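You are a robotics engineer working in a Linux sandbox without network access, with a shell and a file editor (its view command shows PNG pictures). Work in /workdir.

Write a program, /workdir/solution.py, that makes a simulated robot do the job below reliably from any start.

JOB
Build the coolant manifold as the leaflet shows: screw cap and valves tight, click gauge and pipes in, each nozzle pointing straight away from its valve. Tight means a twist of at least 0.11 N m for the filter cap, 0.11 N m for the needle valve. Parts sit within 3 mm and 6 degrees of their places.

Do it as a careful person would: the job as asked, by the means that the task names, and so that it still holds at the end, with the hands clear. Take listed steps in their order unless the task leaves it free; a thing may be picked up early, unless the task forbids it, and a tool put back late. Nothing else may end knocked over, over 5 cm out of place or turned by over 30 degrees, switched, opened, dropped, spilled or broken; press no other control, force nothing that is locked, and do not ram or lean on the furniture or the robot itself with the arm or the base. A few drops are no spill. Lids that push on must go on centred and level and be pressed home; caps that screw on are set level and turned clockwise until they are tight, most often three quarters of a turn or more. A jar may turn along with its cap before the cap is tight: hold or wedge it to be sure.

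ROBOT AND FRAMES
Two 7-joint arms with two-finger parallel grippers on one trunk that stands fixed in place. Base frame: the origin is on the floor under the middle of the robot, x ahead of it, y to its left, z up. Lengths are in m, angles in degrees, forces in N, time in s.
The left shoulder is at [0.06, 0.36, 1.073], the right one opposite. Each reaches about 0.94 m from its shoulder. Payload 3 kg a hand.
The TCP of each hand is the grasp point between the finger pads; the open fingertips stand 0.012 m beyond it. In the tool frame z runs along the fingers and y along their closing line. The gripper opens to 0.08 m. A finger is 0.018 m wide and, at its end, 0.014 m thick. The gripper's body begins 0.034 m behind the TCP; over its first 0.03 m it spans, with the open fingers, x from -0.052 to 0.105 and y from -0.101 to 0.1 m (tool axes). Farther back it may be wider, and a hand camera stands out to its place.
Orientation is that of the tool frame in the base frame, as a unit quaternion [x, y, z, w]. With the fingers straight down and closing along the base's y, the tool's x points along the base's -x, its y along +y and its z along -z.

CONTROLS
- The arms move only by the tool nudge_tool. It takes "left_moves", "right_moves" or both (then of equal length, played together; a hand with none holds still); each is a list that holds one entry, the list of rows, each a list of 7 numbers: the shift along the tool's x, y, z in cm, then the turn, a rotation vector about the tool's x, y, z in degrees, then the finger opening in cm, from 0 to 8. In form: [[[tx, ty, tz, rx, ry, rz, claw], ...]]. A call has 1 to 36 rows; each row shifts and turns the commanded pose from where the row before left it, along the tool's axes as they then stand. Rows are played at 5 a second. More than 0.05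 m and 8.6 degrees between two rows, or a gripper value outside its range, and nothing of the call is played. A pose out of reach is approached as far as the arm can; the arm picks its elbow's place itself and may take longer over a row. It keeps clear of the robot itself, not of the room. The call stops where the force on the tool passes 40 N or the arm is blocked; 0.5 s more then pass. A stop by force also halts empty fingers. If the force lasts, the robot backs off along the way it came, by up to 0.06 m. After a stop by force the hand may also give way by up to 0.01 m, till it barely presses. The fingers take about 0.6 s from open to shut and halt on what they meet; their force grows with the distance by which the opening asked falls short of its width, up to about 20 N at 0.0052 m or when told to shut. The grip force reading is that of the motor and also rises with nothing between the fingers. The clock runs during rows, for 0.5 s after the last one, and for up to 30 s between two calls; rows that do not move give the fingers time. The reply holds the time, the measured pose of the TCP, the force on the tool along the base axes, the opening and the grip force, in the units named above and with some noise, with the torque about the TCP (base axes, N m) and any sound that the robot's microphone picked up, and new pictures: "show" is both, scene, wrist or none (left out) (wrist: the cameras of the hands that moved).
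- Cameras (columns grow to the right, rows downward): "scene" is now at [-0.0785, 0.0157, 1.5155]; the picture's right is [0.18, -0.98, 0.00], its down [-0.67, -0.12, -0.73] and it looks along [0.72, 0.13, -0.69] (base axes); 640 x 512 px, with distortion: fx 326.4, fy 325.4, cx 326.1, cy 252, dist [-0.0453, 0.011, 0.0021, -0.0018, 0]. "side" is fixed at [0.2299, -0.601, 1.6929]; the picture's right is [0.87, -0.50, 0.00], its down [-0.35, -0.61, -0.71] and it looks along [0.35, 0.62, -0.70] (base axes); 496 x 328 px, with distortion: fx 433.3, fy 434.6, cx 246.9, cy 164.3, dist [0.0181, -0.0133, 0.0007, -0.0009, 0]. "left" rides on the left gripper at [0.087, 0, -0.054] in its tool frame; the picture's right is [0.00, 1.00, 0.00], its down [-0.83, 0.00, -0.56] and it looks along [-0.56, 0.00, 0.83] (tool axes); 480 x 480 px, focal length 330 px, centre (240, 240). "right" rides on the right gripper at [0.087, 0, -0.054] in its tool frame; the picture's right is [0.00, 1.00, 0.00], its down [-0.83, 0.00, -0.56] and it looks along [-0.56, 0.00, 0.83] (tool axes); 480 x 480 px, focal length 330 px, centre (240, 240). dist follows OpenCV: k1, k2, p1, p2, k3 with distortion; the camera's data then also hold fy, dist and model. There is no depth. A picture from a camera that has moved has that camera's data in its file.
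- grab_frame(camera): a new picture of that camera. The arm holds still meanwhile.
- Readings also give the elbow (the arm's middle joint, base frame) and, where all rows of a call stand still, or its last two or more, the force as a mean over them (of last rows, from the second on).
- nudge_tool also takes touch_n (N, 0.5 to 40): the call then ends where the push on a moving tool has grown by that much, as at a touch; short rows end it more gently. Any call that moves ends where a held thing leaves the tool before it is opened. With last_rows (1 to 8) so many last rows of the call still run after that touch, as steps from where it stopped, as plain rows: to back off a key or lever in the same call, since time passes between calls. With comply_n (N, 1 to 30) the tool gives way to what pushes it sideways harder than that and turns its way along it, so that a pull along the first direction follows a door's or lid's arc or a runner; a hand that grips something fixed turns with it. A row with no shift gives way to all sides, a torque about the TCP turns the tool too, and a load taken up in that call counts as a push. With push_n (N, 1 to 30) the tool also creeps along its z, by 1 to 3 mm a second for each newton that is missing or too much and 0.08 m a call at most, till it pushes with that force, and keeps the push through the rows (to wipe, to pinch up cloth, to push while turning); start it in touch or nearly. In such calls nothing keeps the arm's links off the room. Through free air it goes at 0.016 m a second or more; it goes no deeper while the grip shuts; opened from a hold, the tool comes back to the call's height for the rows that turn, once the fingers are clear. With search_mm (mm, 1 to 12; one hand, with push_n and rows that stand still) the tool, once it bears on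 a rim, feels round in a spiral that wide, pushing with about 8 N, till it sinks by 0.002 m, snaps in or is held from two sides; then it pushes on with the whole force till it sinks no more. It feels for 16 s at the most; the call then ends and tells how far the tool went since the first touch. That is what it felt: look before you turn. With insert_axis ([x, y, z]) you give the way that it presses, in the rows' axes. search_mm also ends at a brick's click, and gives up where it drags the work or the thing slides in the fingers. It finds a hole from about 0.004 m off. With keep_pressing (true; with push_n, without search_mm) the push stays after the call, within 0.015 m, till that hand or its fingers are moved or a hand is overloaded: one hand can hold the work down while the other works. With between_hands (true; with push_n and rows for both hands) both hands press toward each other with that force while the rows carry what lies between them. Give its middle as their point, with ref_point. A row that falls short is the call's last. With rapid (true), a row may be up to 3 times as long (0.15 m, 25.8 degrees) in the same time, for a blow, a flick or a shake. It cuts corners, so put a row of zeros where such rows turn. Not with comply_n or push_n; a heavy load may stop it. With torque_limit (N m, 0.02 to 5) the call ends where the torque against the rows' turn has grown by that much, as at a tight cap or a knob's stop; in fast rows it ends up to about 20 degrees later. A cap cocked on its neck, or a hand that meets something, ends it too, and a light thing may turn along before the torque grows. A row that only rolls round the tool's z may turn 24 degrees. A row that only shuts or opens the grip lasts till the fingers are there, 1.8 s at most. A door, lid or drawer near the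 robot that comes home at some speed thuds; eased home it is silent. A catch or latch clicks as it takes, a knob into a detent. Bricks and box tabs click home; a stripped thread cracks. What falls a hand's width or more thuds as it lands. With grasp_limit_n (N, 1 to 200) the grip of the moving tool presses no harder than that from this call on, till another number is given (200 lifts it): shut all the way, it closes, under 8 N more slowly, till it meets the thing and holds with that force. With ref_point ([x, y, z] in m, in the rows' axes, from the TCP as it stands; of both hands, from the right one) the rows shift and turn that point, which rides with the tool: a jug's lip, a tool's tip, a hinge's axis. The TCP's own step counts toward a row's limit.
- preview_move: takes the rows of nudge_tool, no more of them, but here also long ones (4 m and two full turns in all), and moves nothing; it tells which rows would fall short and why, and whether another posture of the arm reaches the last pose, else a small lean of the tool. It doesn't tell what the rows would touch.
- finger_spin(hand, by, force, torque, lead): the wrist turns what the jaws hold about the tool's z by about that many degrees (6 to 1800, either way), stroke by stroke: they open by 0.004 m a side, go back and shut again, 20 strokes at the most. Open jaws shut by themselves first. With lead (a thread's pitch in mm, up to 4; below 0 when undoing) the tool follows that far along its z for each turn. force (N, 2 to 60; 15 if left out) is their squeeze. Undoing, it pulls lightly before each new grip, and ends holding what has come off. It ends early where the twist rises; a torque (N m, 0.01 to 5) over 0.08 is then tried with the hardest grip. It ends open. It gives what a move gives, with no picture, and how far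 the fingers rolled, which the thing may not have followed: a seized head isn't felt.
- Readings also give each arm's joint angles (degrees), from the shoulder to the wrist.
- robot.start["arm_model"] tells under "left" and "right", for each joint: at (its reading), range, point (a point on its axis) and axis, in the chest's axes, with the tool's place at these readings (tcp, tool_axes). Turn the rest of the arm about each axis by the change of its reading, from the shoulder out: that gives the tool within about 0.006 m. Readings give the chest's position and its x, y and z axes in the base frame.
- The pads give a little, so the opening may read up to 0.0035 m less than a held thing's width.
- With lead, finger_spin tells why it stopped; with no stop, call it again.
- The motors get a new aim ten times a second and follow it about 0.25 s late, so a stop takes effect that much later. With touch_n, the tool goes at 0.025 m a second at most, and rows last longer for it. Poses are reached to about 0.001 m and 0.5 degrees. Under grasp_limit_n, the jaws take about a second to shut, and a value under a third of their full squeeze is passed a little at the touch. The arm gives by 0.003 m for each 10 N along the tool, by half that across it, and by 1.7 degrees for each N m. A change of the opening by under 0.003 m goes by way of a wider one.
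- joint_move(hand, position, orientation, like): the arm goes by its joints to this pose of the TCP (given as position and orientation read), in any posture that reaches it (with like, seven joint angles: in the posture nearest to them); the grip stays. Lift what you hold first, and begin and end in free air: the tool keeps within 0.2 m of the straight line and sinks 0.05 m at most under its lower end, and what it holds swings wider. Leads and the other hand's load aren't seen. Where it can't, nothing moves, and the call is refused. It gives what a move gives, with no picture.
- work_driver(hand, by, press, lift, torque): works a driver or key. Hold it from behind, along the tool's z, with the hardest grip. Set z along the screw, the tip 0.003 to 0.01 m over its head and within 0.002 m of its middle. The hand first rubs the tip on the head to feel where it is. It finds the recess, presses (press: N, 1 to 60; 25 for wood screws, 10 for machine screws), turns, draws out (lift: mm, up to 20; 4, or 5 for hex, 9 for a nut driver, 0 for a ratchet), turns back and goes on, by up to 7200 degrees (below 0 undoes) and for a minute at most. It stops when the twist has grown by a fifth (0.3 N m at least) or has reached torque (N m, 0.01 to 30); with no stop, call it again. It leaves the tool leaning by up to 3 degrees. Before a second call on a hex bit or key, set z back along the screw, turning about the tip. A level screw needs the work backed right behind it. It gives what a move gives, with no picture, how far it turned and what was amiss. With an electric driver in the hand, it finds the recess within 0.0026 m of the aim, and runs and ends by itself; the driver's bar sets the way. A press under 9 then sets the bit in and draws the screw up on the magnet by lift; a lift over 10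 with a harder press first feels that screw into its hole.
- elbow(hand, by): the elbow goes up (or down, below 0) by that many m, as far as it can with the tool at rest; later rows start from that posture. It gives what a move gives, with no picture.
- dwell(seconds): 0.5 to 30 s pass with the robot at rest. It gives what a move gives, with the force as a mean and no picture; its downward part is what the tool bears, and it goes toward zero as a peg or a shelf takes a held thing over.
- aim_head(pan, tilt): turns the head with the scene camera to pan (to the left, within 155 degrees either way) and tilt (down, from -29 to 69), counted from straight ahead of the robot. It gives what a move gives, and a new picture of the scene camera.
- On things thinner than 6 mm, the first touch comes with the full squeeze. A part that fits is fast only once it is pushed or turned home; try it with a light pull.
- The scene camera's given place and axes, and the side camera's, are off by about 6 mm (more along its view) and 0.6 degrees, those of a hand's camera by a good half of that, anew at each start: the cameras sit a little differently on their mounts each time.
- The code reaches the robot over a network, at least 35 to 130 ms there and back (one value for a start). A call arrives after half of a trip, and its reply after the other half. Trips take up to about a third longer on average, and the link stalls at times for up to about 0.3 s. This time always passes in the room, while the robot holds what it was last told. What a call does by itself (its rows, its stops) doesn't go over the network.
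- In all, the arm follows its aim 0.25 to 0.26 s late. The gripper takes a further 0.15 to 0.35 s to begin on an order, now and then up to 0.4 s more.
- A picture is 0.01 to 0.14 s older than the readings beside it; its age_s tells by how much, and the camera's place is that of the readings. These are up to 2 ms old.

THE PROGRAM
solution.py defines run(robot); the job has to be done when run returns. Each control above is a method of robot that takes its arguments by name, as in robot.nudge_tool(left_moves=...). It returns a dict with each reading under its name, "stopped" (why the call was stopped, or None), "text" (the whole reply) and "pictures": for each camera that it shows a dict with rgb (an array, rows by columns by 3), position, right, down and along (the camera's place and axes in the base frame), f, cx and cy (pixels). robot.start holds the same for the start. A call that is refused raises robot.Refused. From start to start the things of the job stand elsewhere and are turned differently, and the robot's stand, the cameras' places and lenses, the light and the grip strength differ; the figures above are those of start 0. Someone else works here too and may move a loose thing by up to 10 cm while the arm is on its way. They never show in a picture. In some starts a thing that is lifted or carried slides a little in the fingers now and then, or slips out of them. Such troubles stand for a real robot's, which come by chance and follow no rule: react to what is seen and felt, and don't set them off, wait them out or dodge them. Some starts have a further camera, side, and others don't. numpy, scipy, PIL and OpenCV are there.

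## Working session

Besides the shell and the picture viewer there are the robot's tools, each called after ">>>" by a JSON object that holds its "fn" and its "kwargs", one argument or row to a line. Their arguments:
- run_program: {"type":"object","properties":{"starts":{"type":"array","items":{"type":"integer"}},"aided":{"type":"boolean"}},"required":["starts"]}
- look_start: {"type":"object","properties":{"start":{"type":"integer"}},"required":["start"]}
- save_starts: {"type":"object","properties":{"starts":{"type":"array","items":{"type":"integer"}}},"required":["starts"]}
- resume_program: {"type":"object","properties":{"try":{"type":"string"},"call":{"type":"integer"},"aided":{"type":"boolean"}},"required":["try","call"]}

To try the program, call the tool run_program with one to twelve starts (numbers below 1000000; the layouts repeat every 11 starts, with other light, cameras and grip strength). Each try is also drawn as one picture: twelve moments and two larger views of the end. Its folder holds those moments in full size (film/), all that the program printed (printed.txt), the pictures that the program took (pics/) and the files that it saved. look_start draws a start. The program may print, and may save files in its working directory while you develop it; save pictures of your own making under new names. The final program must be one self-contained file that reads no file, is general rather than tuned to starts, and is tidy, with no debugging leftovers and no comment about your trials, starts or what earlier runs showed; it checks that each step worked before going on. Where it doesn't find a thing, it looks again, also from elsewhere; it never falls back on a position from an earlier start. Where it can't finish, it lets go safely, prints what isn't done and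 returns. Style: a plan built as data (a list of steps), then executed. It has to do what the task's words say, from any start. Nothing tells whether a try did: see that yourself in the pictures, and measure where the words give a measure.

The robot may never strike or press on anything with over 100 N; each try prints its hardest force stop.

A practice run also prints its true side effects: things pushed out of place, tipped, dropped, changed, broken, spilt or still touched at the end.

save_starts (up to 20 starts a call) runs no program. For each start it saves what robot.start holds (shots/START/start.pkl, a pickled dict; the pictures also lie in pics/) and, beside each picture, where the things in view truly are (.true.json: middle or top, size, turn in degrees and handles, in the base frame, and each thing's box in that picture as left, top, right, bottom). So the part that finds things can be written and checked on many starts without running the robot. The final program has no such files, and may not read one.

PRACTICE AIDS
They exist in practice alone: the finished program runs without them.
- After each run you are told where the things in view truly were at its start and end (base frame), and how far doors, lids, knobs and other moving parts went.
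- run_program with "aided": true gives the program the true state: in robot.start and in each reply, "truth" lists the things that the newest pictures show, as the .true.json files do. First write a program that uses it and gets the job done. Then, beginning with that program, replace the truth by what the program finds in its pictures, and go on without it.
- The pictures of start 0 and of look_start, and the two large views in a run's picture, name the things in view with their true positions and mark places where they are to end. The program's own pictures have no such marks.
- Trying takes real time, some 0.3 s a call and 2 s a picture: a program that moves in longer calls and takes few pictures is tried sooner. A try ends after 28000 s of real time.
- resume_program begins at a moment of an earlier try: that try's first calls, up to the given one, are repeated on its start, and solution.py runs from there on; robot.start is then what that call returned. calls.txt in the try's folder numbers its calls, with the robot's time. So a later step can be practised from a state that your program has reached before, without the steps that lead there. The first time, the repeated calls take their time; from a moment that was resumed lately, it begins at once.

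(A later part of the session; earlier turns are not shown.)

```bash
cd /workdir && cat src/00_head.py src/05_debug.py src/10_arm.py
```

```text
"""Builds the coolant manifold of the leaflet with two arms and their hand cameras.

Lengths are in metres and angles in degrees. A pose is a 4 x 4 matrix in the base frame.
"""
import contextlib
import itertools
import math
from collections import namedtuple

import cv2
import numpy as np
from scipy import ndimage
from scipy.optimize import least_squares
from scipy.spatial.transform import Rotation

MM = 0.001
AHEAD, LEFT, UP = np.eye(3)
TABLE_Z = 0.74
TABLE_SIZE = (0.70, 1.20)


class Setback(Exception):
    """A step did not work; the robot can look again and try once more."""


# ---------------------------------------------------------------- geometry

def unit(v):
    v = np.asarray(v, float)
    return v / np.maximum(np.linalg.norm(v, axis=-1, keepdims=True), 1e-12)


def wrap(angle):
    return (angle + 180.0) % 360.0 - 180.0


def ramp(value, low, high):
    return np.clip((value - low) / (high - low), 0.0, 1.0)


def heading(v):
    v = np.asarray(v)
    return np.degrees(np.arctan2(v[..., 1], v[..., 0]))


def toward(angle):
    a = np.radians(angle)
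    return np.stack([np.cos(a), np.sin(a), np.zeros_like(a)], -1)


def turn(axis, angle):
    """Rotation matrices about an axis, for one angle or many."""
    vector = np.radians(angle)[..., None] * np.asarray(axis, float)
    return Rotation.from_rotvec(vector.reshape(-1, 3)).as_matrix().reshape(vector.shape[:-1] + (3, 3))


def pose(place=(0, 0, 0), axes=np.eye(3)):
    place, axes = np.asarray(place, float), np.asarray(axes, float)
    out = np.zeros(np.broadcast_shapes(place.shape[:-1], axes.shape[:-2]) + (4, 4))
    out[..., :3, :3], out[..., :3, 3], out[..., 3, 3] = axes, place, 1
    return out


def inverse(frame):
    axes = np.swapaxes(frame[..., :3, :3], -1, -2)
    return pose(-(axes @ frame[..., :3, 3:])[..., 0], axes)


def carry(frame, points):
    """Points given in a frame (or in each of many), as seen from outside."""
    points = np.asarray(points, float)
    if points.ndim == 1:
        return frame[..., :3, :3] @ points + frame[..., :3, 3]
    return points @ np.swapaxes(frame[..., :3, :3], -1, -2) + frame[..., None, :3, 3]


def shifted(frame, shift):
    return pose(frame[..., :3, 3] + shift, frame[..., :3, :3])


def raised(frame, height):
    return shifted(frame, UP * max(0.0, height - frame[2, 3]))


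def combinations(*values):
    return [grid.ravel() for grid in np.meshgrid(*(np.asarray(v, float) for v in values), indexing="ij")]


def angle_between(a, b):
    return np.degrees(np.arccos(np.clip(np.sum(unit(a) * unit(b), -1), -1, 1)))


def swing(a, b):
    """The shortest rotation that takes direction a to direction b."""
    return turn(unit(np.cross(a, b)), angle_between(a, b))


def hand_axes(yaw, lean=0.0, lean_to=None):
    """Fingers down with the camera facing yaw, then leaning toward lean_to (or yaw)."""
    side = toward(np.asarray(yaw if lean_to is None else lean_to, float) - 90.0)
    return turn(side, np.asarray(lean, float)) @ turn(UP, np.asarray(yaw, float)) @ np.diag([-1.0, 1.0, -1.0])


def split_axes(axes):
    """The inverse of hand_axes: the lean as a rotation vector, and the yaw."""
    lean = swing(-UP, axes[:3, 2])
    return Rotation.from_matrix(lean).as_rotvec(), float(heading(-(lean.T @ axes[:3, 0])))


import pickle as _pickle, time as _time
_T0 = _time.time()
def log(*items):
    out = []
    for i in items:
        if isinstance(i, np.ndarray) and i.shape == (4, 4):
            out.append("[%.1f %.1f %.1f y%.1f t%.1f]" % (*(i[:3, 3] * 1000), heading(i[:3, 0]), angle_between(i[:3, 2], UP)))
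        elif isinstance(i, (float, np.floating)): out.append("%.3g" % i)
        elif isinstance(i, np.ndarray): out.append(str(i.round(4).tolist()))
        else: out.append(" ".join(str(i).split()))
    with open("log.txt", "a") as f: f.write("%4d %s\n" % (_time.time() - _T0, " ".join(out)))
def dump(tag, arm, part, frame, view):
    with open("dump.pkl", "ab") as f:
        _pickle.dump(dict(tag=tag, side=arm.side, kind=part.kind.name, frame=frame, tool=view.tool, given=view.given, mount=arm.mount, gap=view.gap, sunk=part.sunk), f)


# ---------------------------------------------------------------- the arms

CAMERA_MOUNT = pose([0.087, 0, -0.054], np.array([[0, -0.8264, -0.5631], [1, 0, 0], [0, -0.5631, 0.8264]]))
OPEN = 80 * MM


class Kinematics:
    """Tells which poses an arm reaches with its elbow up, and how easily."""

    def __init__(self, start, side):
        model = start["arm_model"][side]
        chest = pose(start["chest position"], np.array(start["chest axes"]).T)
        self.rest = np.array(model["at"], float)
        self.limits = np.array(model["range"], float)
        self.points = carry(chest, model["point"])
        self.axes = unit(model["axis"]) @ chest[:3, :3].T
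        u, _, v = np.linalg.svd(np.array(model["tool_axes"]).T)
        self.tool = chest @ pose(model["tcp"], u @ v)
        self.shoulder = self.points[0]
        self.roll_sign = np.sign(self.axes[6, 2])

    def bearing(self, place):
        return heading(place - self.shoulder)

    def forward(self, joints):
        frame = pose(np.zeros((len(joints), 3)))
        points, axes = [], []
        for point, axis, change in zip(self.points, self.axes, (joints - self.rest).T):
            points.append(carry(frame, point))
            axes.append(frame[:, :3, :3] @ axis)
            spin = turn(axis, change)
            frame = frame @ pose(point - spin @ point, spin)
        return frame @ self.tool, np.stack(points, 1), np.stack(axes, 1)

    def roll(self, yaw, place):
        """The yaw with the whole turns that the wrist's range asks for."""
        middle = self.bearing(place) + self.roll_sign * self.limits[6].mean()
        return middle + wrap(yaw - middle)

    def solve(self, goals):
        """Joint angles for each goal, and whether they reach it."""
        place = goals[:, :3, 3]
        bearing = self.bearing(place)
        level = swing(goals[:, :3, 2], -UP) @ goals[:, :3, :3]
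        joints = np.tile([0.0, 30.0, 0.0, 100.0, 0.0, 50.0, 0.0], (len(goals), 1))
        joints[:, 0] = bearing * np.sign(self.axes[0, 2])
        joints[:, 6] = self.roll_sign * (self.roll(heading(-level[:, :, 0]), place) - bearing)
        ease = np.array([1.0, 1.0, 0.3, 1.0, 1.0, 1.0, 1.0])
        for _ in range(25):
            joints = np.clip(joints, self.limits[:, 0] + 3, self.limits[:, 1] - 3)
            tool, points, axes = self.forward(joints)
            twist = Rotation.from_matrix(goals[:, :3, :3] @ np.swapaxes(tool[:, :3, :3], 1, 2)).as_rotvec()
            miss = np.concatenate([place - tool[:, :3, 3], 0.3 * twist], 1)
            jac = np.concatenate([np.cross(axes, tool[:, None, :3, 3] - points), 0.3 * axes], 2)
            weighted = jac * ease[:, None]
            step = weighted @ np.linalg.solve(np.swapaxes(jac, 1, 2) @ weighted + 2e-4 * np.eye(6), miss[..., None])
            step = np.degrees(step[..., 0])
            joints = joints + step / np.maximum(1, np.abs(step).max(1, keepdims=True) / 20)
        return joints, np.linalg.norm(miss, axis=1) < 1 * MM, points

    def strain(self, goals, room_needed=6.0):
        """0 for an easy pose, about 1 near a limit or with the elbow over the shoulder, infinite out of reach."""
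        goals = np.asarray(goals).reshape(-1, 4, 4)
        strain = np.full(len(goals), np.inf)
        off_wrist = goals[:, :3, 3] - 0.207 * goals[:, :3, 2] - self.shoulder
        near = np.flatnonzero(np.linalg.norm(off_wrist, axis=1) < 0.81)
        if len(near):
            joints, reached, points = self.solve(goals[near])
            room = np.minimum(joints - self.limits[:, 0], self.limits[:, 1] - joints)
            stretch = np.linalg.norm(points[:, 4] - self.shoulder, axis=1)
            cost = (np.clip(1 - room / 30, 0, 1) ** 2).sum(1) + np.clip((stretch - 0.66) / 0.05, 0, None) ** 2
            cost += (joints[:, 2] / 90) ** 2 + (joints[:, 4] / 90) ** 2 + 1.5 * ramp(joints[:, 1], 14, 2) ** 2
            strain[near] = np.where(reached & (stretch < 0.711) & (room.min(1) > room_needed), cost, np.inf)
        return strain


class Arm:
    """Moves one hand and keeps track of its readings."""

    def __init__(self, robot, side):
        self.robot, self.side = robot, side
        self.model = Kinematics(robot.start, side)
        self.mount = CAMERA_MOUNT.copy()
        self.opening = OPEN
        self.heard = ""
        self.missed = []
        self.note(robot.start)

    def note(self, reply):
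        side = self.side
        self.reply = reply
        self.tool = pose(reply[side + "_position"], Rotation.from_quat(reply[side + "_orientation"]).as_matrix())
        self.width, self.joints = reply[side + "_width"], np.array(reply[side + "_joint angles"])
        self.force = np.array(reply.get(side + "_mean force", reply[side + "_force"]))
        self.heard += " " + str(reply.get("heard", ""))
        return reply

    def shape(self):
        """The arm's links, thick enough to cover them in a picture."""
        joints = self.model.forward(self.joints[None])[1][0]
        points = np.array([joints[0] - 0.33 * UP, *joints[[0, 2, 3, 4, 6]], self.tool[:3, 3]]) / MM
        return Shape([rod(start, end, 190, "white") for start, end in zip(points, points[1:])])

    def play(self, rows, **options):
        """Plays rows; returns why they were stopped, or None."""
        for first in range(0, len(rows), 36):
            reply = self.note(self.robot.nudge_tool(**{self.side + "_moves": [rows[first:first + 36]]}, **options))
            if reply["stopped"]:
                return reply["stopped"]
            if self.side + " hand out of reach" in reply["text"]:
                log("REACH", self.joints.round(), self.model.solve(self.tool[None])[0][0].round(), reply["text"].split("out of reach")[1][:200])
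                self.missed.append(self.tool)
                return "out of reach"
        return None

    def still(self, count):
        return [[0.0] * 6 + [float(self.opening * 100)] for _ in range(count)]

    def between(self, start, goal, step, twist=8.0):
        """Poses on the straight way to the goal, rolling the way round that the wrist allows."""
        (lean0, yaw0), (lean1, yaw1) = split_axes(start), split_axes(goal)
        roll = self.model.roll(yaw1, goal[:3, 3]) - self.model.roll(yaw0, start[:3, 3])
        if abs(wrap(roll)) < 12:
            roll = wrap(roll)
        span = math.hypot(np.degrees(np.linalg.norm(lean1 - lean0)), roll)
        count = max(1, math.ceil(np.linalg.norm(goal[:3, 3] - start[:3, 3]) / step), math.ceil(span * 1.15 / twist))
        share = np.arange(1, count + 1)[:, None] / count
        axes = Rotation.from_rotvec(lean0 + share * (lean1 - lean0)).as_matrix() @ hand_axes(yaw0 + share[:, 0] * roll)
        return pose(start[:3, 3] + share * (goal[:3, 3] - start[:3, 3]), axes)

    def rows(self, way, step, twist=8.0):
        rows, last = [], self.tool
        for goal in way:
            for point in self.between(last, goal, step, twist):
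                change = inverse(last) @ point
                spin = np.degrees(Rotation.from_matrix(change[:3, :3]).as_rotvec())
                rows.append([float(v) for v in (*change[:3, 3] * 100, *spin, self.opening * 100)])
                last = point
        return rows

    def move(self, *way, step=0.035, twist=8.0, **options):
        """Goes through the poses in turn and comes to rest."""
        stopped = self.play(self.rows(way, step, twist) + self.still(2), **options)
        if stopped:
            raise Setback("the %s arm stopped: %s" % (self.side, stopped))

    def settle(self, goal, within=0.6 * MM, tries=6):
        """Corrects the pose until it reads right."""
        for _ in range(tries):
            miss = goal[:3, 3] - self.tool[:3, 3]
            twist = np.degrees(Rotation.from_matrix(goal[:3, :3].T @ self.tool[:3, :3]).magnitude())
            if np.linalg.norm(miss * [1, 1, 0.6]) < within and twist < 0.8:
                return
            self.move(goal, step=0.01)

    def aloft(self, goal, distance):
        """An upright pose high above the table, on the way out to a goal."""
        place = self.model.shoulder + distance * toward(self.model.bearing(goal[:3, 3]))
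        return pose(place * [1, 1, 0] + 1.03 * UP, hand_axes(split_axes(goal)[1]))

    def twist(self, goal):
        """How far the elbow has swung out of its usual place, where that takes reach from a goal."""
        return abs(self.joints[2]) if self.model.solve(goal[None])[0][0, 1] > 12 else 0.0

    def raise_elbow(self):
        self.note(self.robot.elbow(hand=self.side, by=0.15))
        log("ELBOW", self.joints.round(), self.reply["stopped"], self.reply["t"])

    def swing_to(self, goal):
        """Goes through free air by the joints, into the usual posture; where that is refused, in a straight line."""
        try:
            self.note(self.robot.joint_move(hand=self.side, position=goal[:3, 3].tolist(),
                                            orientation=Rotation.from_matrix(goal[:3, :3]).as_quat().tolist(),
                                            like=self.model.solve(goal[None])[0][0].tolist()))
        except self.robot.Refused as why:
            log("REFUSED", why)
            self.move(goal)
        log("   go swing", self.joints.round(), self.reply["stopped"], self.reply["t"])

    def doubt(self, tools):
        """A cost for poses like those at which the arm has fallen short."""
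        return sum(5.0 * ((np.linalg.norm((tools - miss)[:, :3, 3] * [1, 1, 0.4], axis=1) < 0.025)
                          & (np.abs(tools - miss)[:, :3, :3].max((1, 2)) < 0.3)) for miss in self.missed)

    def grip(self, opening):
        self.opening = min(opening, OPEN)
        self.play(self.still(2))
        return self.width

    def look(self):
        return View(self.robot.grab_frame(camera=self.side)["pictures"][self.side], self)
```

```bash
cd /workdir && cat src/15_shapes.py src/25_plan.py
```

```text
# ---------------------------------------------------------------- what the things look like

HUES = {"red": (-3, 16), "copper": (-37, 16), "brass": (-74, 18), "blue": (122, 30)}
COLOURS = list(HUES) + ["white", "steel"]
WHITE = COLOURS.index("white")


class Shape:
    """Round rods of one colour each, and the outline of a flat top with its holes.

    A rod is a row of its two ends, its radius and its colour. A mark is a row of a point on an
    outline and the direction to its brighter side.
    """

    def __init__(self, rods=(), marks=()):
        self.rods = np.array(rods, float).reshape(-1, 8)
        self.marks = np.array(marks, float).reshape(-1, 6)
        self.ends = self.rods[:, :6].reshape(-1, 2, 3)
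        self.radius, self.colour = self.rods[:, 6], self.rods[:, 7].astype(int)
        self.length = np.linalg.norm(self.ends[:, 1] - self.ends[:, 0], axis=1)
        self.axis = unit(self.ends[:, 1] - self.ends[:, 0])

    def __add__(self, other):
        return Shape(np.vstack([self.rods, other.rods]), np.vstack([self.marks, other.marks]))

    def placed(self, frame):
        return Shape(np.hstack([carry(frame, self.ends).reshape(-1, 6), self.rods[:, 6:]]),
                     np.hstack([carry(frame, self.marks[:, :3]), self.marks[:, 3:] @ frame[:3, :3].T]))

    def above(self, height):
        """What shows of an upright shape that is sunk to this height."""
        rods = self.rods[self.ends[:, :, 2].max(1) > height + 0.1 * MM].copy()
        rods[:, 2] = np.maximum(rods[:, 2], height)
        return Shape(rods)

    def rims(self, spacing):
        """Points round the ends of the rods, each with its tangent and its rod."""
        rows = [np.zeros((0, 7))]
        for index, (ends, axis, radius) in enumerate(zip(self.ends, self.axis, self.radius)):
            count = int(np.clip(2 * np.pi * radius / spacing, 8, 90))
            spokes = toward(np.arange(count) * 360.0 / count) @ swing(UP + 1e-6 * AHEAD, axis).T
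            rows += [np.c_[end + radius * spokes, np.cross(axis, spokes), [index] * count] for end in ends]
        return np.vstack(rows)

    def flanks(self, eye, spacing):
        """Likewise the lines along which an eye's rays graze the rods."""
        rows = [np.zeros((0, 7))]
        for index, (ends, axis, radius) in enumerate(zip(self.ends, self.axis, self.radius)):
            off = eye - ends[0] - axis * (axis @ (eye - ends[0]))
            near = min(1.0, radius / np.linalg.norm(off))
            count = max(1, round(self.length[index] / spacing * np.linalg.norm(off) / np.linalg.norm(eye - ends[0])))
            line = ends[0] + (np.arange(count)[:, None] + 0.5) / count * (ends[1] - ends[0])
            for side in (-1, 1):
                spoke = near * unit(off) + side * math.sqrt(1 - near * near) * np.cross(axis, unit(off))
                rows.append(np.c_[line + radius * spoke, [axis] * count, [index] * count])
        return np.vstack(rows)

    def cast(self, eye, rays):
        """The first rod that each ray meets, or -1."""
        if not len(self.rods):
            return np.full(len(rays), -1)
        start = eye - self.ends[:, 0]
        height, climb = np.sum(start * self.axis, 1), rays @ self.axis.T + 1e-9
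        a = np.maximum(1 - climb ** 2, 1e-9)
        b = rays @ start.T - height * climb
        square = b * b - a * (np.sum(start * start, 1) - height ** 2 - self.radius ** 2)
        root = np.sqrt(np.maximum(square, 0))
        caps = np.stack([-height / climb, (self.length - height) / climb])
        enter, leave = np.maximum((-b - root) / a, caps.min(0)), np.minimum((-b + root) / a, caps.max(0))
        hit = (square > 0) & (enter < leave) & (enter > 0)
        return np.where(hit.any(1), np.where(hit, enter, np.inf).argmin(1), -1)

    def skin(self, spacing=5 * MM):
        """Points all over the rods, for keeping clear of them."""
        rims = self.rims(spacing)
        points = [self.ends.reshape(-1, 3)]
        for index, length in enumerate(self.length):
            low, high = np.split(rims[rims[:, 6] == index, :3], 2)
            points += [low + share * (high - low) for share in np.linspace(0, 1, 2 + int(length / (2 * spacing)))]
        return np.vstack(points)


def rod(start, end, diameter, colour):
    return [*np.multiply(start, MM), *np.multiply(end, MM), diameter / 2 * MM, COLOURS.index(colour)]


def stack(*layers):
    """Rods on one upright axis, each given as bottom, top, diameter (in mm) and colour."""
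    return Shape([rod((0, 0, low), (0, 0, high), diameter, colour) for low, high, diameter, colour in layers])


PIPE_FOOT = stack((0, 20.5, 7.5, "copper"), (20.5, 30.5, 13.6, "brass"))


def pipe_shape(height):
    """A stem with a collar, a bend toward x, and the nozzle."""
    arm, bend = height - 5.6, 18.0
    arc = [(bend * (1 - math.cos(a)), 0, arm - bend * (1 - math.sin(a))) for a in np.linspace(0, math.pi / 2, 6)]
    way = [(0, 0, 30.5)] + arc + [(38, 0, arm)]
    nozzle = ((38, 43.5, 11.2), (43.5, 50, 7), (50, 53.5, 5.4))
    return (PIPE_FOOT + Shape([rod(a, b, 7.5, "copper") for a, b in zip(way, way[1:])])
            + Shape([rod((a, 0, arm), (b, 0, arm), diameter, "brass") for a, b, diameter in nozzle]))


def hole_marks(place, diameter):
    spokes = toward(np.arange(0, 360, 15.0))
    return Shape(marks=np.hstack([place + spokes * diameter / 2, spokes]))


def plate_marks(size):
    rows = []
    for across, along in ((0, 1), (1, 0)):
        for spot in np.arange(-size[along] / 2 + 8 * MM, size[along] / 2 - 6 * MM, 6 * MM):
            for side in (-1, 1):
                normal = np.eye(3)[across] * side
                rows.append([*(normal * size[across] / 2 + np.eye(3)[along] * spot + UP * size[2]), *-normal])
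    return Shape(marks=rows)


class Part:
    """A kind of part. Its frame lies at the middle of its foot, z up its axis.

    rests tells for each tilt at which it can rest on the table which of its rods catches the eye.
    grip is the point where the pads take it as it stands, and width is the opening that then reads (in mm).
    holds is for when it doesn't stand, the best first: a point, the axis that runs through the pads there
    (None for a hold on its two ends), and the width.
    """

    def __init__(self, name, shape, rests, grip, width, holds):
        self.name, self.shape, self.grip, self.width = name, shape, np.multiply(grip, MM), width * MM
        self.holds = [(np.multiply(point, MM), axis, across * MM) for point, axis, across in holds]
        self.points = shape.skin()
        self.box = np.array([self.points.min(0), self.points.max(0)])
        self.bent = "pipe" in name
        self.rests = [(self.tilted(tilt), key) for tilt, key in rests.items()]

    def tilted(self, tilt):
        """Its frame when it touches the table at a tilt."""
        return pose([0, 0, TABLE_Z - (self.points @ turn(AHEAD, tilt)[2]).min()], turn(AHEAD, tilt))


class Plate:
    """A kind of flat, bright thing. Its frame lies on the table under its middle."""

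    def __init__(self, name, size, on_top=Shape(), beside=Shape()):
        self.name, self.size = name, np.array(size) * MM
        self.shape = plate_marks(self.size) + on_top
        xs, ys = (np.linspace(-half, half, int(half / (4 * MM))) for half in self.size[:2] / 2)
        top = np.stack(np.meshgrid(xs, ys, self.size[2:]), -1).reshape(-1, 3)
        self.fittings = (on_top + beside).skin()
        self.points = np.vstack([top, plate_marks(self.size * [1, 1, 0.5]).marks[:, :3], self.fittings])
        self.box = np.array([self.points.min(0) * [1, 1, 0], self.points.max(0)])


VALVE = Part("needle valve", stack((0, 11, 9.6, "brass"), (11, 19.2, 16.8, "brass"), (19.2, 23.8, 7, "steel"),
                                   (23.8, 35.9, 21.4, "red"), (35.9, 36.8, 18.8, "red")),
             {0: 3, 82: 3, 180: 3}, (0, 0, 27.5), 20.1,
             [((0, 0, 27.5), 2, 20.1), ((0, 0, 11), 2, 15.6), ((0, 0, 18.4), None, 36.3)])
GAUGE = Part("pressure gauge", stack((0, 1.7, 5, "brass"), (1.7, 13.5, 6.6, "brass"), (13.5, 35, 15.4, "brass"),
                                     (35, 50.6, 39.8, "steel"), (50.6, 51.9, 38.4, "white")),
             {0: 4, 64: 2, 90: 2, 180: 2}, (0, 0, 42.5), 39.2,
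             [((0, 0, 42.5), 2, 39.2), ((0, 0, 20), 2, 14.4), ((0, 0, 26), None, 50)])
STRAINER = Part("gauze strainer", stack((0, 4.6, 21.2, "white"), (4.6, 42.2, 22.3, "steel"),
                                        (42.2, 46.5, 22.4, "white"), (46.5, 47.8, 19.6, "white")),
                {0: 2, 90: 2}, (0, 0, 42), 21.6,
                [((0, 0, 42), 2, 21.6), ((0, 0, 24), 2, 21.6), ((0, 0, 6), 2, 21.6), ((0, 0, 24), None, 47.4)])
CAP = Part("filter cap", stack((0, 7, 38.6, "blue"), (7, 29.6, 39.6, "blue"), (29.6, 31.6, 35, "blue")),
           {0: 1, 90: 1}, (0, 0, 16), 37.6, [((0, 0, 16), 2, 37.6), ((0, 0, 5), 2, 37.6), ((0, 0, 16), None, 31.2)])
SHORT, MIDDLE, TALL = (Part(name + " nozzle pipe", pipe_shape(height), {93: 1, -93: 1}, (4, 0, height - 13), 7.2,
                            [((0, 0, z), 2, 7.2) for z in [*range(height - 29, 40, -14), 8]]
                            + [((0, 0, 25.5), 2, 12.4), ((26, 0, height - 5.6), 0, 7.2), ((43, 0, height - 5.6), 0, 10.2)])
                       for name, height in (("short", 76), ("middle", 100), ("tall", 126)))

BLOCK_BALANCE = -2.0
BLOCK = Plate("manifold block", (230, 64, 30), Shape([rod((-90, 0, 30), (-90, 0, 37.5), 29, "brass")]),
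              Shape([rod((-115, 0, 15), (-146, 0, 15), 15, "brass")]))
PIPE_HOLDER = Plate("pipe holder", (170, 70, 27))
VALVE_HOLDER = Plate("valve holder", (200, 60, 20))
HOLES = {(x, y): hole_marks(np.array([x, y, 29.3]) * MM, 10.5 * MM if y > 0 else 8.6 * MM)
         for x, y in [(-40, 0)] + [(x, y) for x in (3, 50, 97) for y in (18, -18)]}


DIAL_GREEN, DIAL_RED = 64.0, -25.0


# ---------------------------------------------------------------- the leaflet's steps

# hole: its place on the block. rim: the height above the table at which a part that is off centre catches.
# rest, home: the height of the part's foot when it is let down and when it is fast (all in mm).
# facing: where the part's x has to point on the block. lead: the thread's pitch in mm.
Step = namedtuple("Step", "title part hole rim rest home fastening facing lead")

PLAN = [
    Step("put the strainer into the neck", STRAINER, (-90, 0), 38, 6, 6, "drop", None, None),
    Step("screw the filter cap on", CAP, (-90, 0), 38, 35, 30.2, "screw", None, 1.5),
    Step("screw the first valve in", VALVE, (3, 18), 30, 24, 20, "screw", None, 1.0),
    Step("screw the second valve in", VALVE, (50, 18), 30, 24, 20, "screw", None, 1.0),
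    Step("screw the third valve in", VALVE, (97, 18), 30, 24, 20, "screw", None, 1.0),
    Step("click the gauge in", GAUGE, (-40, 0), 30, 19, 18, "click", 0, None),
    Step("click the short pipe in", SHORT, (3, -18), 30, 11, 10, "click", -90, None),
    Step("click the middle pipe in", MIDDLE, (50, -18), 30, 11, 10, "click", -90, None),
    Step("click the tall pipe in", TALL, (97, -18), 30, 11, 10, "click", -90, None),
]
TWIST = 0.14


def stopover(step):
    """Where a part that is not held right is let go, short of its click, to be taken anew. The last hole has most room."""
    if step.part.bent:
        return step._replace(hole=PLAN[-1].hole, home=step.rest + 6)
    return step._replace(home=step.rest + 2)


def seat(step, height, facing=None):
    """The part's frame on the block."""
    return pose(np.array([*step.hole, height]) * MM, turn(UP, (step.facing or 0.0) if facing is None else facing))
```

```bash
cd /workdir && cat src/20_view.py
```

```text
# ---------------------------------------------------------------- pictures

class View:
    """One picture with its camera. A hand camera's place follows the arm's calibration."""

    def __init__(self, picture, arm=None):
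        u, _, v = np.linalg.svd(np.array([picture["right"], picture["down"], picture["along"]], float).T)
        self.given = pose(picture["position"], u @ v)
        self.focal = np.array([picture["f"], picture.get("fy", picture["f"])], float)
        self.middle = np.array([picture["cx"], picture["cy"]], float)
        self.distortion = picture.get("dist")
        self.arm = arm
        self.load = Shape()
        if arm:
            self.tool, self.gap = pose(arm.tool[:3, 3], (self.given @ inverse(CAMERA_MOUNT))[:3, :3]), arm.width
        logs = np.log(cv2.GaussianBlur(np.asarray(picture["rgb"]).astype(np.float32), (0, 0), 0.6) + 12)
        red, blue = (tint - np.median(tint) for tint in (logs[..., 0] - logs[..., 1], logs[..., 2] - logs[..., 1]))
        hue, chroma = np.degrees(np.arctan2(blue, red)), np.hypot(red, blue)
        self.grey = logs.mean(2)
        self.tone = np.dstack([self.grey, red, blue])
        self.maps = [ramp(chroma, 0.1, 0.55) * ramp(half - abs(wrap(hue - mid)), -4, 4) for mid, half in HUES.values()]
        self.maps.append(ramp(self.grey - np.percentile(self.grey, 35), 0.1, 0.9) * ramp(chroma, 0.3, 0.15))
        self.tints = np.dstack(self.maps[:WHITE])

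    @property
    def camera(self):
        return self.tool @ self.arm.mount if self.arm else self.given

    def project(self, points, camera=None):
        camera = self.camera if camera is None else camera
        seen = (np.asarray(points) - camera[:3, 3]) @ camera[:3, :3]
        flat = seen[..., :2] / np.maximum(seen[..., 2:], 1e-3)
        if self.distortion is not None:
            k1, k2, p1, p2, _ = self.distortion
            x, y = np.clip(flat[..., 0], -2, 2), np.clip(flat[..., 1], -2, 2)
            r2 = x * x + y * y
            gain = 1 + k1 * r2 + k2 * r2 * r2
            flat = np.stack([x * gain + 2 * p1 * x * y + p2 * (r2 + 2 * x * x),
                             y * gain + p1 * (r2 + 2 * y * y) + 2 * p2 * x * y], -1)
        return flat * self.focal + self.middle

    def rays(self, pixels):
        flat = (pixels - self.middle) / self.focal
        return unit(np.concatenate([flat, np.ones_like(flat[..., :1])], -1)) @ self.camera[:3, :3].T

    def sees(self, points):
        """Whether points lie in the picture, and not behind a finger or what the fingers hold."""
        pixels = self.project(points)
        seen = np.all((pixels > 3) & (pixels < np.array(self.grey.shape[::-1]) - 4), -1)
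        if self.arm:
            eye = self.arm.mount[:3, 3]
            way = (points - self.tool[:3, 3]) @ self.tool[:3, :3] - eye
            for face in (10 * MM, -10 * MM):
                share = (face - eye[0]) / np.minimum(way[..., 0], -1e-6)
                aside, deep = abs(eye[1] + share * way[..., 1]) - self.gap / 2, eye[2] + share * way[..., 2]
                finger = (aside > (1.5 if self.gap < 0.06 else -3) * MM) & (aside < np.maximum(17 * MM, 6 * MM - deep))
                seen &= ~((share < 1) & finger & (deep < 15 * MM))
        if len(self.load.rods):
            seen &= self.load.cast(self.camera[:3, 3], self.rays(pixels.reshape(-1, 2))).reshape(seen.shape) < 0
        return seen


def sample(image, pixels):
    """The image's values at any array of pixel positions, interpolated."""
    flat = np.clip(pixels.reshape(-1, 2), -9, 9999)
    grid = np.zeros((len(flat) // 512 + 1, 512, 2), np.float32)
    grid.reshape(-1, 2)[:len(flat)] = flat
    values = cv2.remap(image, grid, None, cv2.INTER_LINEAR, borderMode=cv2.BORDER_REPLICATE)
    return values.reshape((-1,) + image.shape[2:])[:len(flat)].reshape(pixels.shape[:-1] + image.shape[2:])


def blend(views, colour, points):
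    """How well points show a colour, as a mean over the views that see them, the nearer ones first."""
    total, weight = 0.0, 1e-9
    for view in views:
        share = view.sees(points) / np.sum((points - view.camera[:3, 3]) ** 2, -1)
        total, weight = total + share * sample(view.maps[colour], view.project(points)), weight + share
    return total / weight


# ---------------------------------------------------------------- fitting a shape to the edges in pictures

def match_edges(shape, frame, view, reach, flat=False):
    """The shape's edges in view, and where within reach the picture shows each of them and how clearly."""
    shape, eye = shape.placed(frame), view.camera[:3, 3]
    pixel = np.linalg.norm(frame[:3, 3] - eye) / view.focal[0]
    marks = np.c_[shape.marks[:, :3], np.cross(UP, shape.marks[:, 3:]), np.full(len(shape.marks), -1)]
    edges = marks if flat else np.vstack([shape.rims(3 * pixel), shape.flanks(eye, 3 * pixel), marks])
    edges = edges[view.sees(edges[:, :3])]
    points, owner = edges[:, :3], edges[:, 6].astype(int)
    pixels = view.project(points)
    normal = unit(view.project(points + 0.1 * MM * edges[:, 3:6]) - pixels)[:, ::-1] * [-1, 1]
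    front, back = (shape.cast(eye, view.rays(pixels + side * normal)) for side in (1.2, -1.2))
    colours = np.append(shape.colour, -1)
    keep = np.where(owner < 0, (front < 0) & (back < 0),
                    ((front == owner) | (back == owner)) & (colours[front] != colours[back]))
    points, owner, pixels, normal = points[keep], owner[keep], pixels[keep], normal[keep]
    tint = (colours[front[keep], None] == np.arange(WHITE)) * 1.0 - (colours[back[keep], None] == np.arange(WHITE))
    span = max(2.5, reach / pixel)
    offsets = np.arange(-math.ceil(span) - 1, math.ceil(span) + 1.1, 0.5)
    line = pixels[:, None] + offsets[:, None] * normal[:, None]
    light = np.exp(sample(view.grey, line))
    shade = 3 * ndimage.gaussian_filter1d(light / light.mean(1, keepdims=True), 1.0, order=1, mode="nearest")
    hue = 2 * ndimage.gaussian_filter1d(np.sum(sample(view.tints, line) * tint[:, None], 2), 1.0, order=1, mode="nearest")
    rise = np.where(tint.any(1)[:, None], hue, np.where(owner[:, None] < 0, shade, abs(shade)))
    crest = (rise[:, 1:-1] >= rise[:, :-2]) & (rise[:, 1:-1] > rise[:, 2:])
    merit = np.sqrt(np.maximum(rise[:, 1:-1], 0)) * crest * np.exp(-(offsets[1:-1] / span) ** 2)
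    rows, best = np.arange(len(rise)), merit.argmax(1) + 1
    before, top, after = (rise[rows, best + step] for step in (-1, 0, 1))
    offset = offsets[best] + 0.25 * np.clip((after - before) / np.maximum(2 * top - before - after, 1e-6), -1, 1)
    clear = ramp(top, 0.03, 0.13) * (merit.max(1) > 0)
    return carry(inverse(frame), points), pixels + offset[:, None] * normal, normal, clear


def fit_shape(shape, frame, views, freedom, reaches=(4, 2, 1), axes=np.eye(3), pivot=(0, 0, 0), flat=False):
    """Moves a shape onto its edges. Returns its frame and the share of its edges that are there.

    freedom says how far it is likely to be off, in mm along the axes and in degrees about them.
    With flat, only the marks count, and the rods merely hide them.
    """
    free = np.flatnonzero(freedom)
    scale = np.multiply(freedom, [MM] * 3 + [math.pi / 180] * 3)[free]
    start, centre = frame, carry(frame, pivot)

    def moved(guess):
        change = np.zeros(6)
        change[free] = guess * scale
        spin = Rotation.from_rotvec(axes @ change[3:]).as_matrix()
        return pose(centre + axes @ change[:3] - spin @ centre, spin) @ start

    def misses(guess):
        frame = moved(guess)
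        return np.concatenate([np.sum((view.project(carry(frame, points)) - pixels) * normal, 1)
                               for view, (points, pixels, normal, _) in zip(views, matches)])

    guess = np.zeros(len(free))
    for reach in reaches:
        matches = [match_edges(shape, moved(guess), view, reach * MM, flat) for view in views]
        clear = np.concatenate([match[3] for match in matches])
        if clear.sum() < 8:
            return start, 0.0
        miss = misses(guess)
        jacobian = np.stack([misses(guess + 1e-3 * step) - miss for step in np.eye(len(free))], 1) / 1e-3
        step = np.zeros(len(free))
        for slack in np.array([2.0, 1.2, 0.7, 0.5, 0.4, 0.4]) * max(1.5, reach):
            weight = clear / (1 + ((miss + jacobian @ step) / slack) ** 2) ** 2 * min(4.0, 200 / clear.sum())
            step = -np.linalg.solve(jacobian.T * weight @ jacobian + np.eye(len(free)), jacobian.T * weight @ miss + guess)
        guess = guess + step
    slack = np.concatenate([np.full(len(match[3]), max(1.2, 0.7 * MM * view.focal[0] / np.linalg.norm(view.camera[:3, 3] - centre)))
                            for view, match in zip(views, matches)])
    return moved(guess), float(np.sum(clear * np.exp(-(misses(guess) / slack) ** 2)) / (len(clear) + 4))


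# ---------------------------------------------------------------- finding things

class Patch:
    """A level grid of places to search, given by its middle frame and its half sizes."""

    def __init__(self, frame, halves, cell=2.5 * MM):
        self.frame, self.cell = frame, cell
        xs, ys = (np.arange(-half, half, cell) for half in halves)
        self.places = carry(frame, np.stack(np.meshgrid(xs, ys, [0.0], indexing="ij"), -1)[:, :, 0])

    def at(self, height):
        return self.places * [1, 1, 0] + height * UP

    def contrast(self, image, halves, band, yaw=None):
        """The image just inside an outline, less the image just outside; the outline is round without a yaw."""
        count = int((np.hypot(*halves) + band) / self.cell) + 1
        spots = np.stack(np.mgrid[-count:count + 1, -count:count + 1], -1) * self.cell
        if yaw is None:
            out = np.linalg.norm(spots, axis=-1) - halves[0]
        else:
            out = np.max(abs(spots @ (self.frame[:3, :3].T @ turn(UP, yaw))[:2, :2]) - halves, -1)
        inside, outside = (ramp(band / 2 - abs(out + side * band / 2), -self.cell / 2, self.cell / 2) for side in (1, -1))
        return cv2.filter2D(np.float32(image), -1, inside / inside.sum() - outside / outside.sum(),
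                            borderType=cv2.BORDER_CONSTANT)

    def peaks(self, score, apart, count, least):
        top = (score == ndimage.maximum_filter(score, int(apart / self.cell) * 2 + 1)) & (score > least)
        return [tuple(spot) for spot in np.argwhere(top)[np.argsort(-score[top])[:count]]]

    def rectangles(self, image, size, band, yaws, count):
        """The frames of the brightest rectangles of a size."""
        best, best_yaw = np.full(image.shape, -np.inf), np.zeros(image.shape)
        for yaw in yaws:
            score = self.contrast(image, np.array(size[:2]) / 2, band, yaw)
            best_yaw[score > best] = yaw
            best = np.maximum(best, score)
        return [pose(self.at(TABLE_Z)[spot], turn(UP, best_yaw[spot])) for spot in self.peaks(best, 0.03, count, 0.12)]


def find_table(view):
    """The frame of the table top's middle, x pointing away, and points on the leaflet that stands on it."""
    patch = Patch(pose([0.6, 0, TABLE_Z]), (1.1, 1.4), 8 * MM)
    pixels, seen = view.project(patch.places), view.sees(patch.places)
    tone = sample(cv2.blur(view.tone, (3, 3)), pixels)
    ahead = seen & np.all(abs(pixels - view.middle) < (130, 35), -1)
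    if not ahead.any():
        raise Setback("the table is hidden")
    tone -= np.median(tone[ahead], 0)
    alike = np.exp(-np.sum((tone / [0.25, 0.05, 0.05]) ** 2, -1)) * seen
    found = patch.rectangles(alike, TABLE_SIZE, 0.05, np.arange(-80, 80.1, 1.0), 1)
    if not found:
        raise Setback("the table is not in sight")
    local = carry(inverse(found[0]), patch.places)[..., :2]
    bright = np.all(abs(local) < np.array(TABLE_SIZE) / 2 - 0.02, -1) & (tone[..., 0] > 0.35) & seen
    sheets, count = ndimage.label(ndimage.binary_opening(ndimage.binary_fill_holes(bright),
                                                         np.hypot(*np.mgrid[-7:8, -7:8]) < 7.3))
    at_back = np.bincount(sheets[(local[..., 0] > 0.1) & (abs(local[..., 1]) < 0.4)], minlength=count + 2)[1:]
    if not at_back.any():
        return found[0], np.zeros((0, 3))
    hull = cv2.convexHull(np.float32(patch.places[sheets == at_back.argmax() + 1][:, :2]))[:, 0]
    outline = np.vstack([np.linspace(a, b, 2 + int(np.linalg.norm(b - a) / 0.01)) for a, b in zip(hull, np.roll(hull, 1, 0))])
    return found[0], np.c_[outline, np.full(len(outline), TABLE_Z)]


def near_views(views, place, count=3):
    views = [view for view in views if view.sees(place)]
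    return sorted(views, key=lambda view: np.linalg.norm(view.camera[:3, 3] - place))[:count]


def find_plates(plate, shape, views, patch):
    """Places where a plate may lie, each with the share of its edges that are there, the best first."""
    image = blend(views, WHITE, patch.at(TABLE_Z + plate.size[2]))
    found = []
    for frame in patch.rectangles(image, plate.size, 8 * MM, np.arange(0, 180, 3.0), 4):
        for flip in (0, 180) if plate is BLOCK else (0,):
            for view in near_views(views, carry(frame, UP * plate.size[2]), 2):
                found.append(fit_shape(shape, frame @ pose(axes=turn(UP, flip)), [view], [20, 20, 0, 0, 0, 8], (8, 5, 3, 2, 1)))
    return sorted(found, key=lambda hit: -hit[1])


def best_turned(shape, frames, views):
    """Of many frames, the one in which the rods lie best on their colours."""
    along = sum(blend(views, min(colour, WHITE), carry(frames, np.linspace(*ends, 7)[1:-1])).mean(1) * length
                for ends, colour, length in zip(shape.ends, shape.colour, shape.length))
    return frames[np.argmax(along)]


def find_parts(part, views, patch, count=6):
    """Likewise for a part that rests on the table."""
    found = []
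    for rest, key in part.rests:
        middle, radius = part.shape.ends[key].mean(0), part.shape.radius[key]
        places = patch.at(carry(rest, middle)[2])
        score = patch.contrast(blend(views, min(part.shape.colour[key], WHITE), places), [radius * 1.1, 0], radius)
        lying = abs(rest[2, 2]) < 0.99
        for spot in patch.peaks(score, radius, count, 0.1):
            near = near_views(views, places[spot])
            if near:
                turns = pose(places[spot], turn(UP, np.arange(0, 360 if lying else 1, 5.0)))
                frame = best_turned(part.shape, turns @ shifted(rest, -carry(rest, middle)), near)
                found.append(fit_shape(part.shape, frame, near, [8, 8, 0, 0, 0, 15 * lying], (5, 3, 2, 1), pivot=middle))
    return sorted(found, key=lambda hit: -hit[1])


def find_propped(part, views, patch, count=6):
    """Likewise for a part that lies any way round, as when it leans on something."""
    shape, key = part.shape, part.rests[0][1]
    middle, radius = shape.ends[key].mean(0), shape.radius[key]
    levels = TABLE_Z + np.arange(8, 70, 5) * MM
    scores = np.array([patch.contrast(blend(views, min(shape.colour[key], WHITE), patch.at(level)), [radius * 1.1, 0], radius)
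                       for level in levels])
    chance, found = np.random.default_rng(0), []
    for spot in patch.peaks(scores.max(0), radius, count, 0.1):
        place = patch.at(levels[scores[:, spot[0], spot[1]].argmax()])[spot]
        near = near_views(views, place)
        if near:
            frame = pose(place)
            for shift, spin, tries in ((0, 9.0, 4000), (2 * MM, 0.15, 600), (1 * MM, 0.06, 600)):
                spins = Rotation.from_rotvec(chance.normal(0, spin, (tries, 3))).as_matrix()
                frames = frame @ pose(chance.normal(0, shift, (tries, 3)), spins) @ pose(-middle)
                frame = best_turned(shape, frames[lowest(frames, shape.ends[..., None, :].repeat(2, -2)) > 0], near) @ pose(middle)
            found.append(fit_shape(shape, frame @ pose(-middle), near, [5, 5, 5, 10, 10, 10], (6, 4, 3, 2, 1, 1), pivot=middle))
    return found


def find_pipes(kinds, holder, views):
    """The frame and quality of each kind of pipe, in whichever of the holder's holes it stands."""
    fits = {}
    for kind, x in itertools.product(kinds, (-55, 0, 55)):
        shape = kind.shape.above(20 * MM)
        frames = holder @ pose(np.array([x, 0, 6]) * MM, turn(UP, np.arange(0, 360, 4.0)))
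        fits[kind, x] = fit_shape(shape, best_turned(shape, frames, views), views, [4, 4, 0.5, 0.5, 0.5, 8], (5, 3, 2, 1, 1))
    holes = max(itertools.permutations((-55, 0, 55), len(kinds)), key=lambda xs: sum(fits[pair][1] for pair in zip(kinds, xs)))
    return [fits[pair] for pair in zip(kinds, holes)]


def sight_block(shape, frame, view):
    """Points of the block and their pixels, free of the camera's calibration; None if it isn't clear."""
    frame, _ = fit_shape(shape, frame, [view], [20, 20, 0, 0, 0, 8], (8, 5, 3, 2))
    frame, quality = fit_shape(shape, frame, [view], [8, 8, 8, 2, 2, 2], (2, 1, 1))
    points = np.array([(x, y, 30) for x, y in [*HOLES, (-90, 0)]]) * MM
    points = points[view.sees(carry(frame, points))]
    return (view, points, view.project(carry(frame, points))) if quality > 0.5 and len(points) > 4 else None


def fit_mount(groups):
    """The hand camera's true mount, from groups of sightings with the block at rest in each group."""
    def mount(guess):
        return CAMERA_MOUNT @ pose(guess[:3] * 3 * MM, Rotation.from_rotvec(np.radians(guess[3:6] * 0.4)).as_matrix())

    def misses(guess):
        out = [guess[:6]]
        for (frame, sightings), (x, y, yaw) in zip(groups, guess[6:].reshape(-1, 3)):
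            frame = frame @ pose([x * MM, y * MM, 0], turn(UP, yaw))
            out += [(view.project(carry(frame, points), view.tool @ mount(guess)) - pixels).ravel() / 0.3
                    for view, points, pixels in sightings]
        return np.concatenate(out)

    result = least_squares(misses, np.zeros(6 + 3 * len(groups)), loss="soft_l1", f_scale=2)
    return mount(result.x), 0.3 * np.sqrt(np.mean(result.fun[6:] ** 2))


def read_dial(frame, views):
    """The gauge's frame turned to its dial, which the green and the red arc of the scale give away."""
    angles = np.arange(0, 360, 1.0)
    ring = toward(angles)[:, None] * np.linspace(10, 15, 6)[:, None] * MM + GAUGE.box[1, 2] * UP
    dials = [fit_shape(GAUGE.shape.above(34 * MM), frame, [view], [1, 1, 0, 0, 0, 0], (2, 1, 0.7))[0] for view in views]
    tint = sum(sample(view.tone, view.project(carry(dial, ring)))[..., 1].mean(1) for view, dial in zip(views, dials))
    arcs = [ramp(20 - abs(wrap(angles - yaw - DIAL_RED)), -3, 3) - ramp(45 - abs(wrap(angles - yaw - DIAL_GREEN)), -3, 3)
            for yaw in angles]
    return frame @ pose(axes=turn(UP, angles[np.argmax(np.array(arcs) @ (tint - tint.mean()))]))
```

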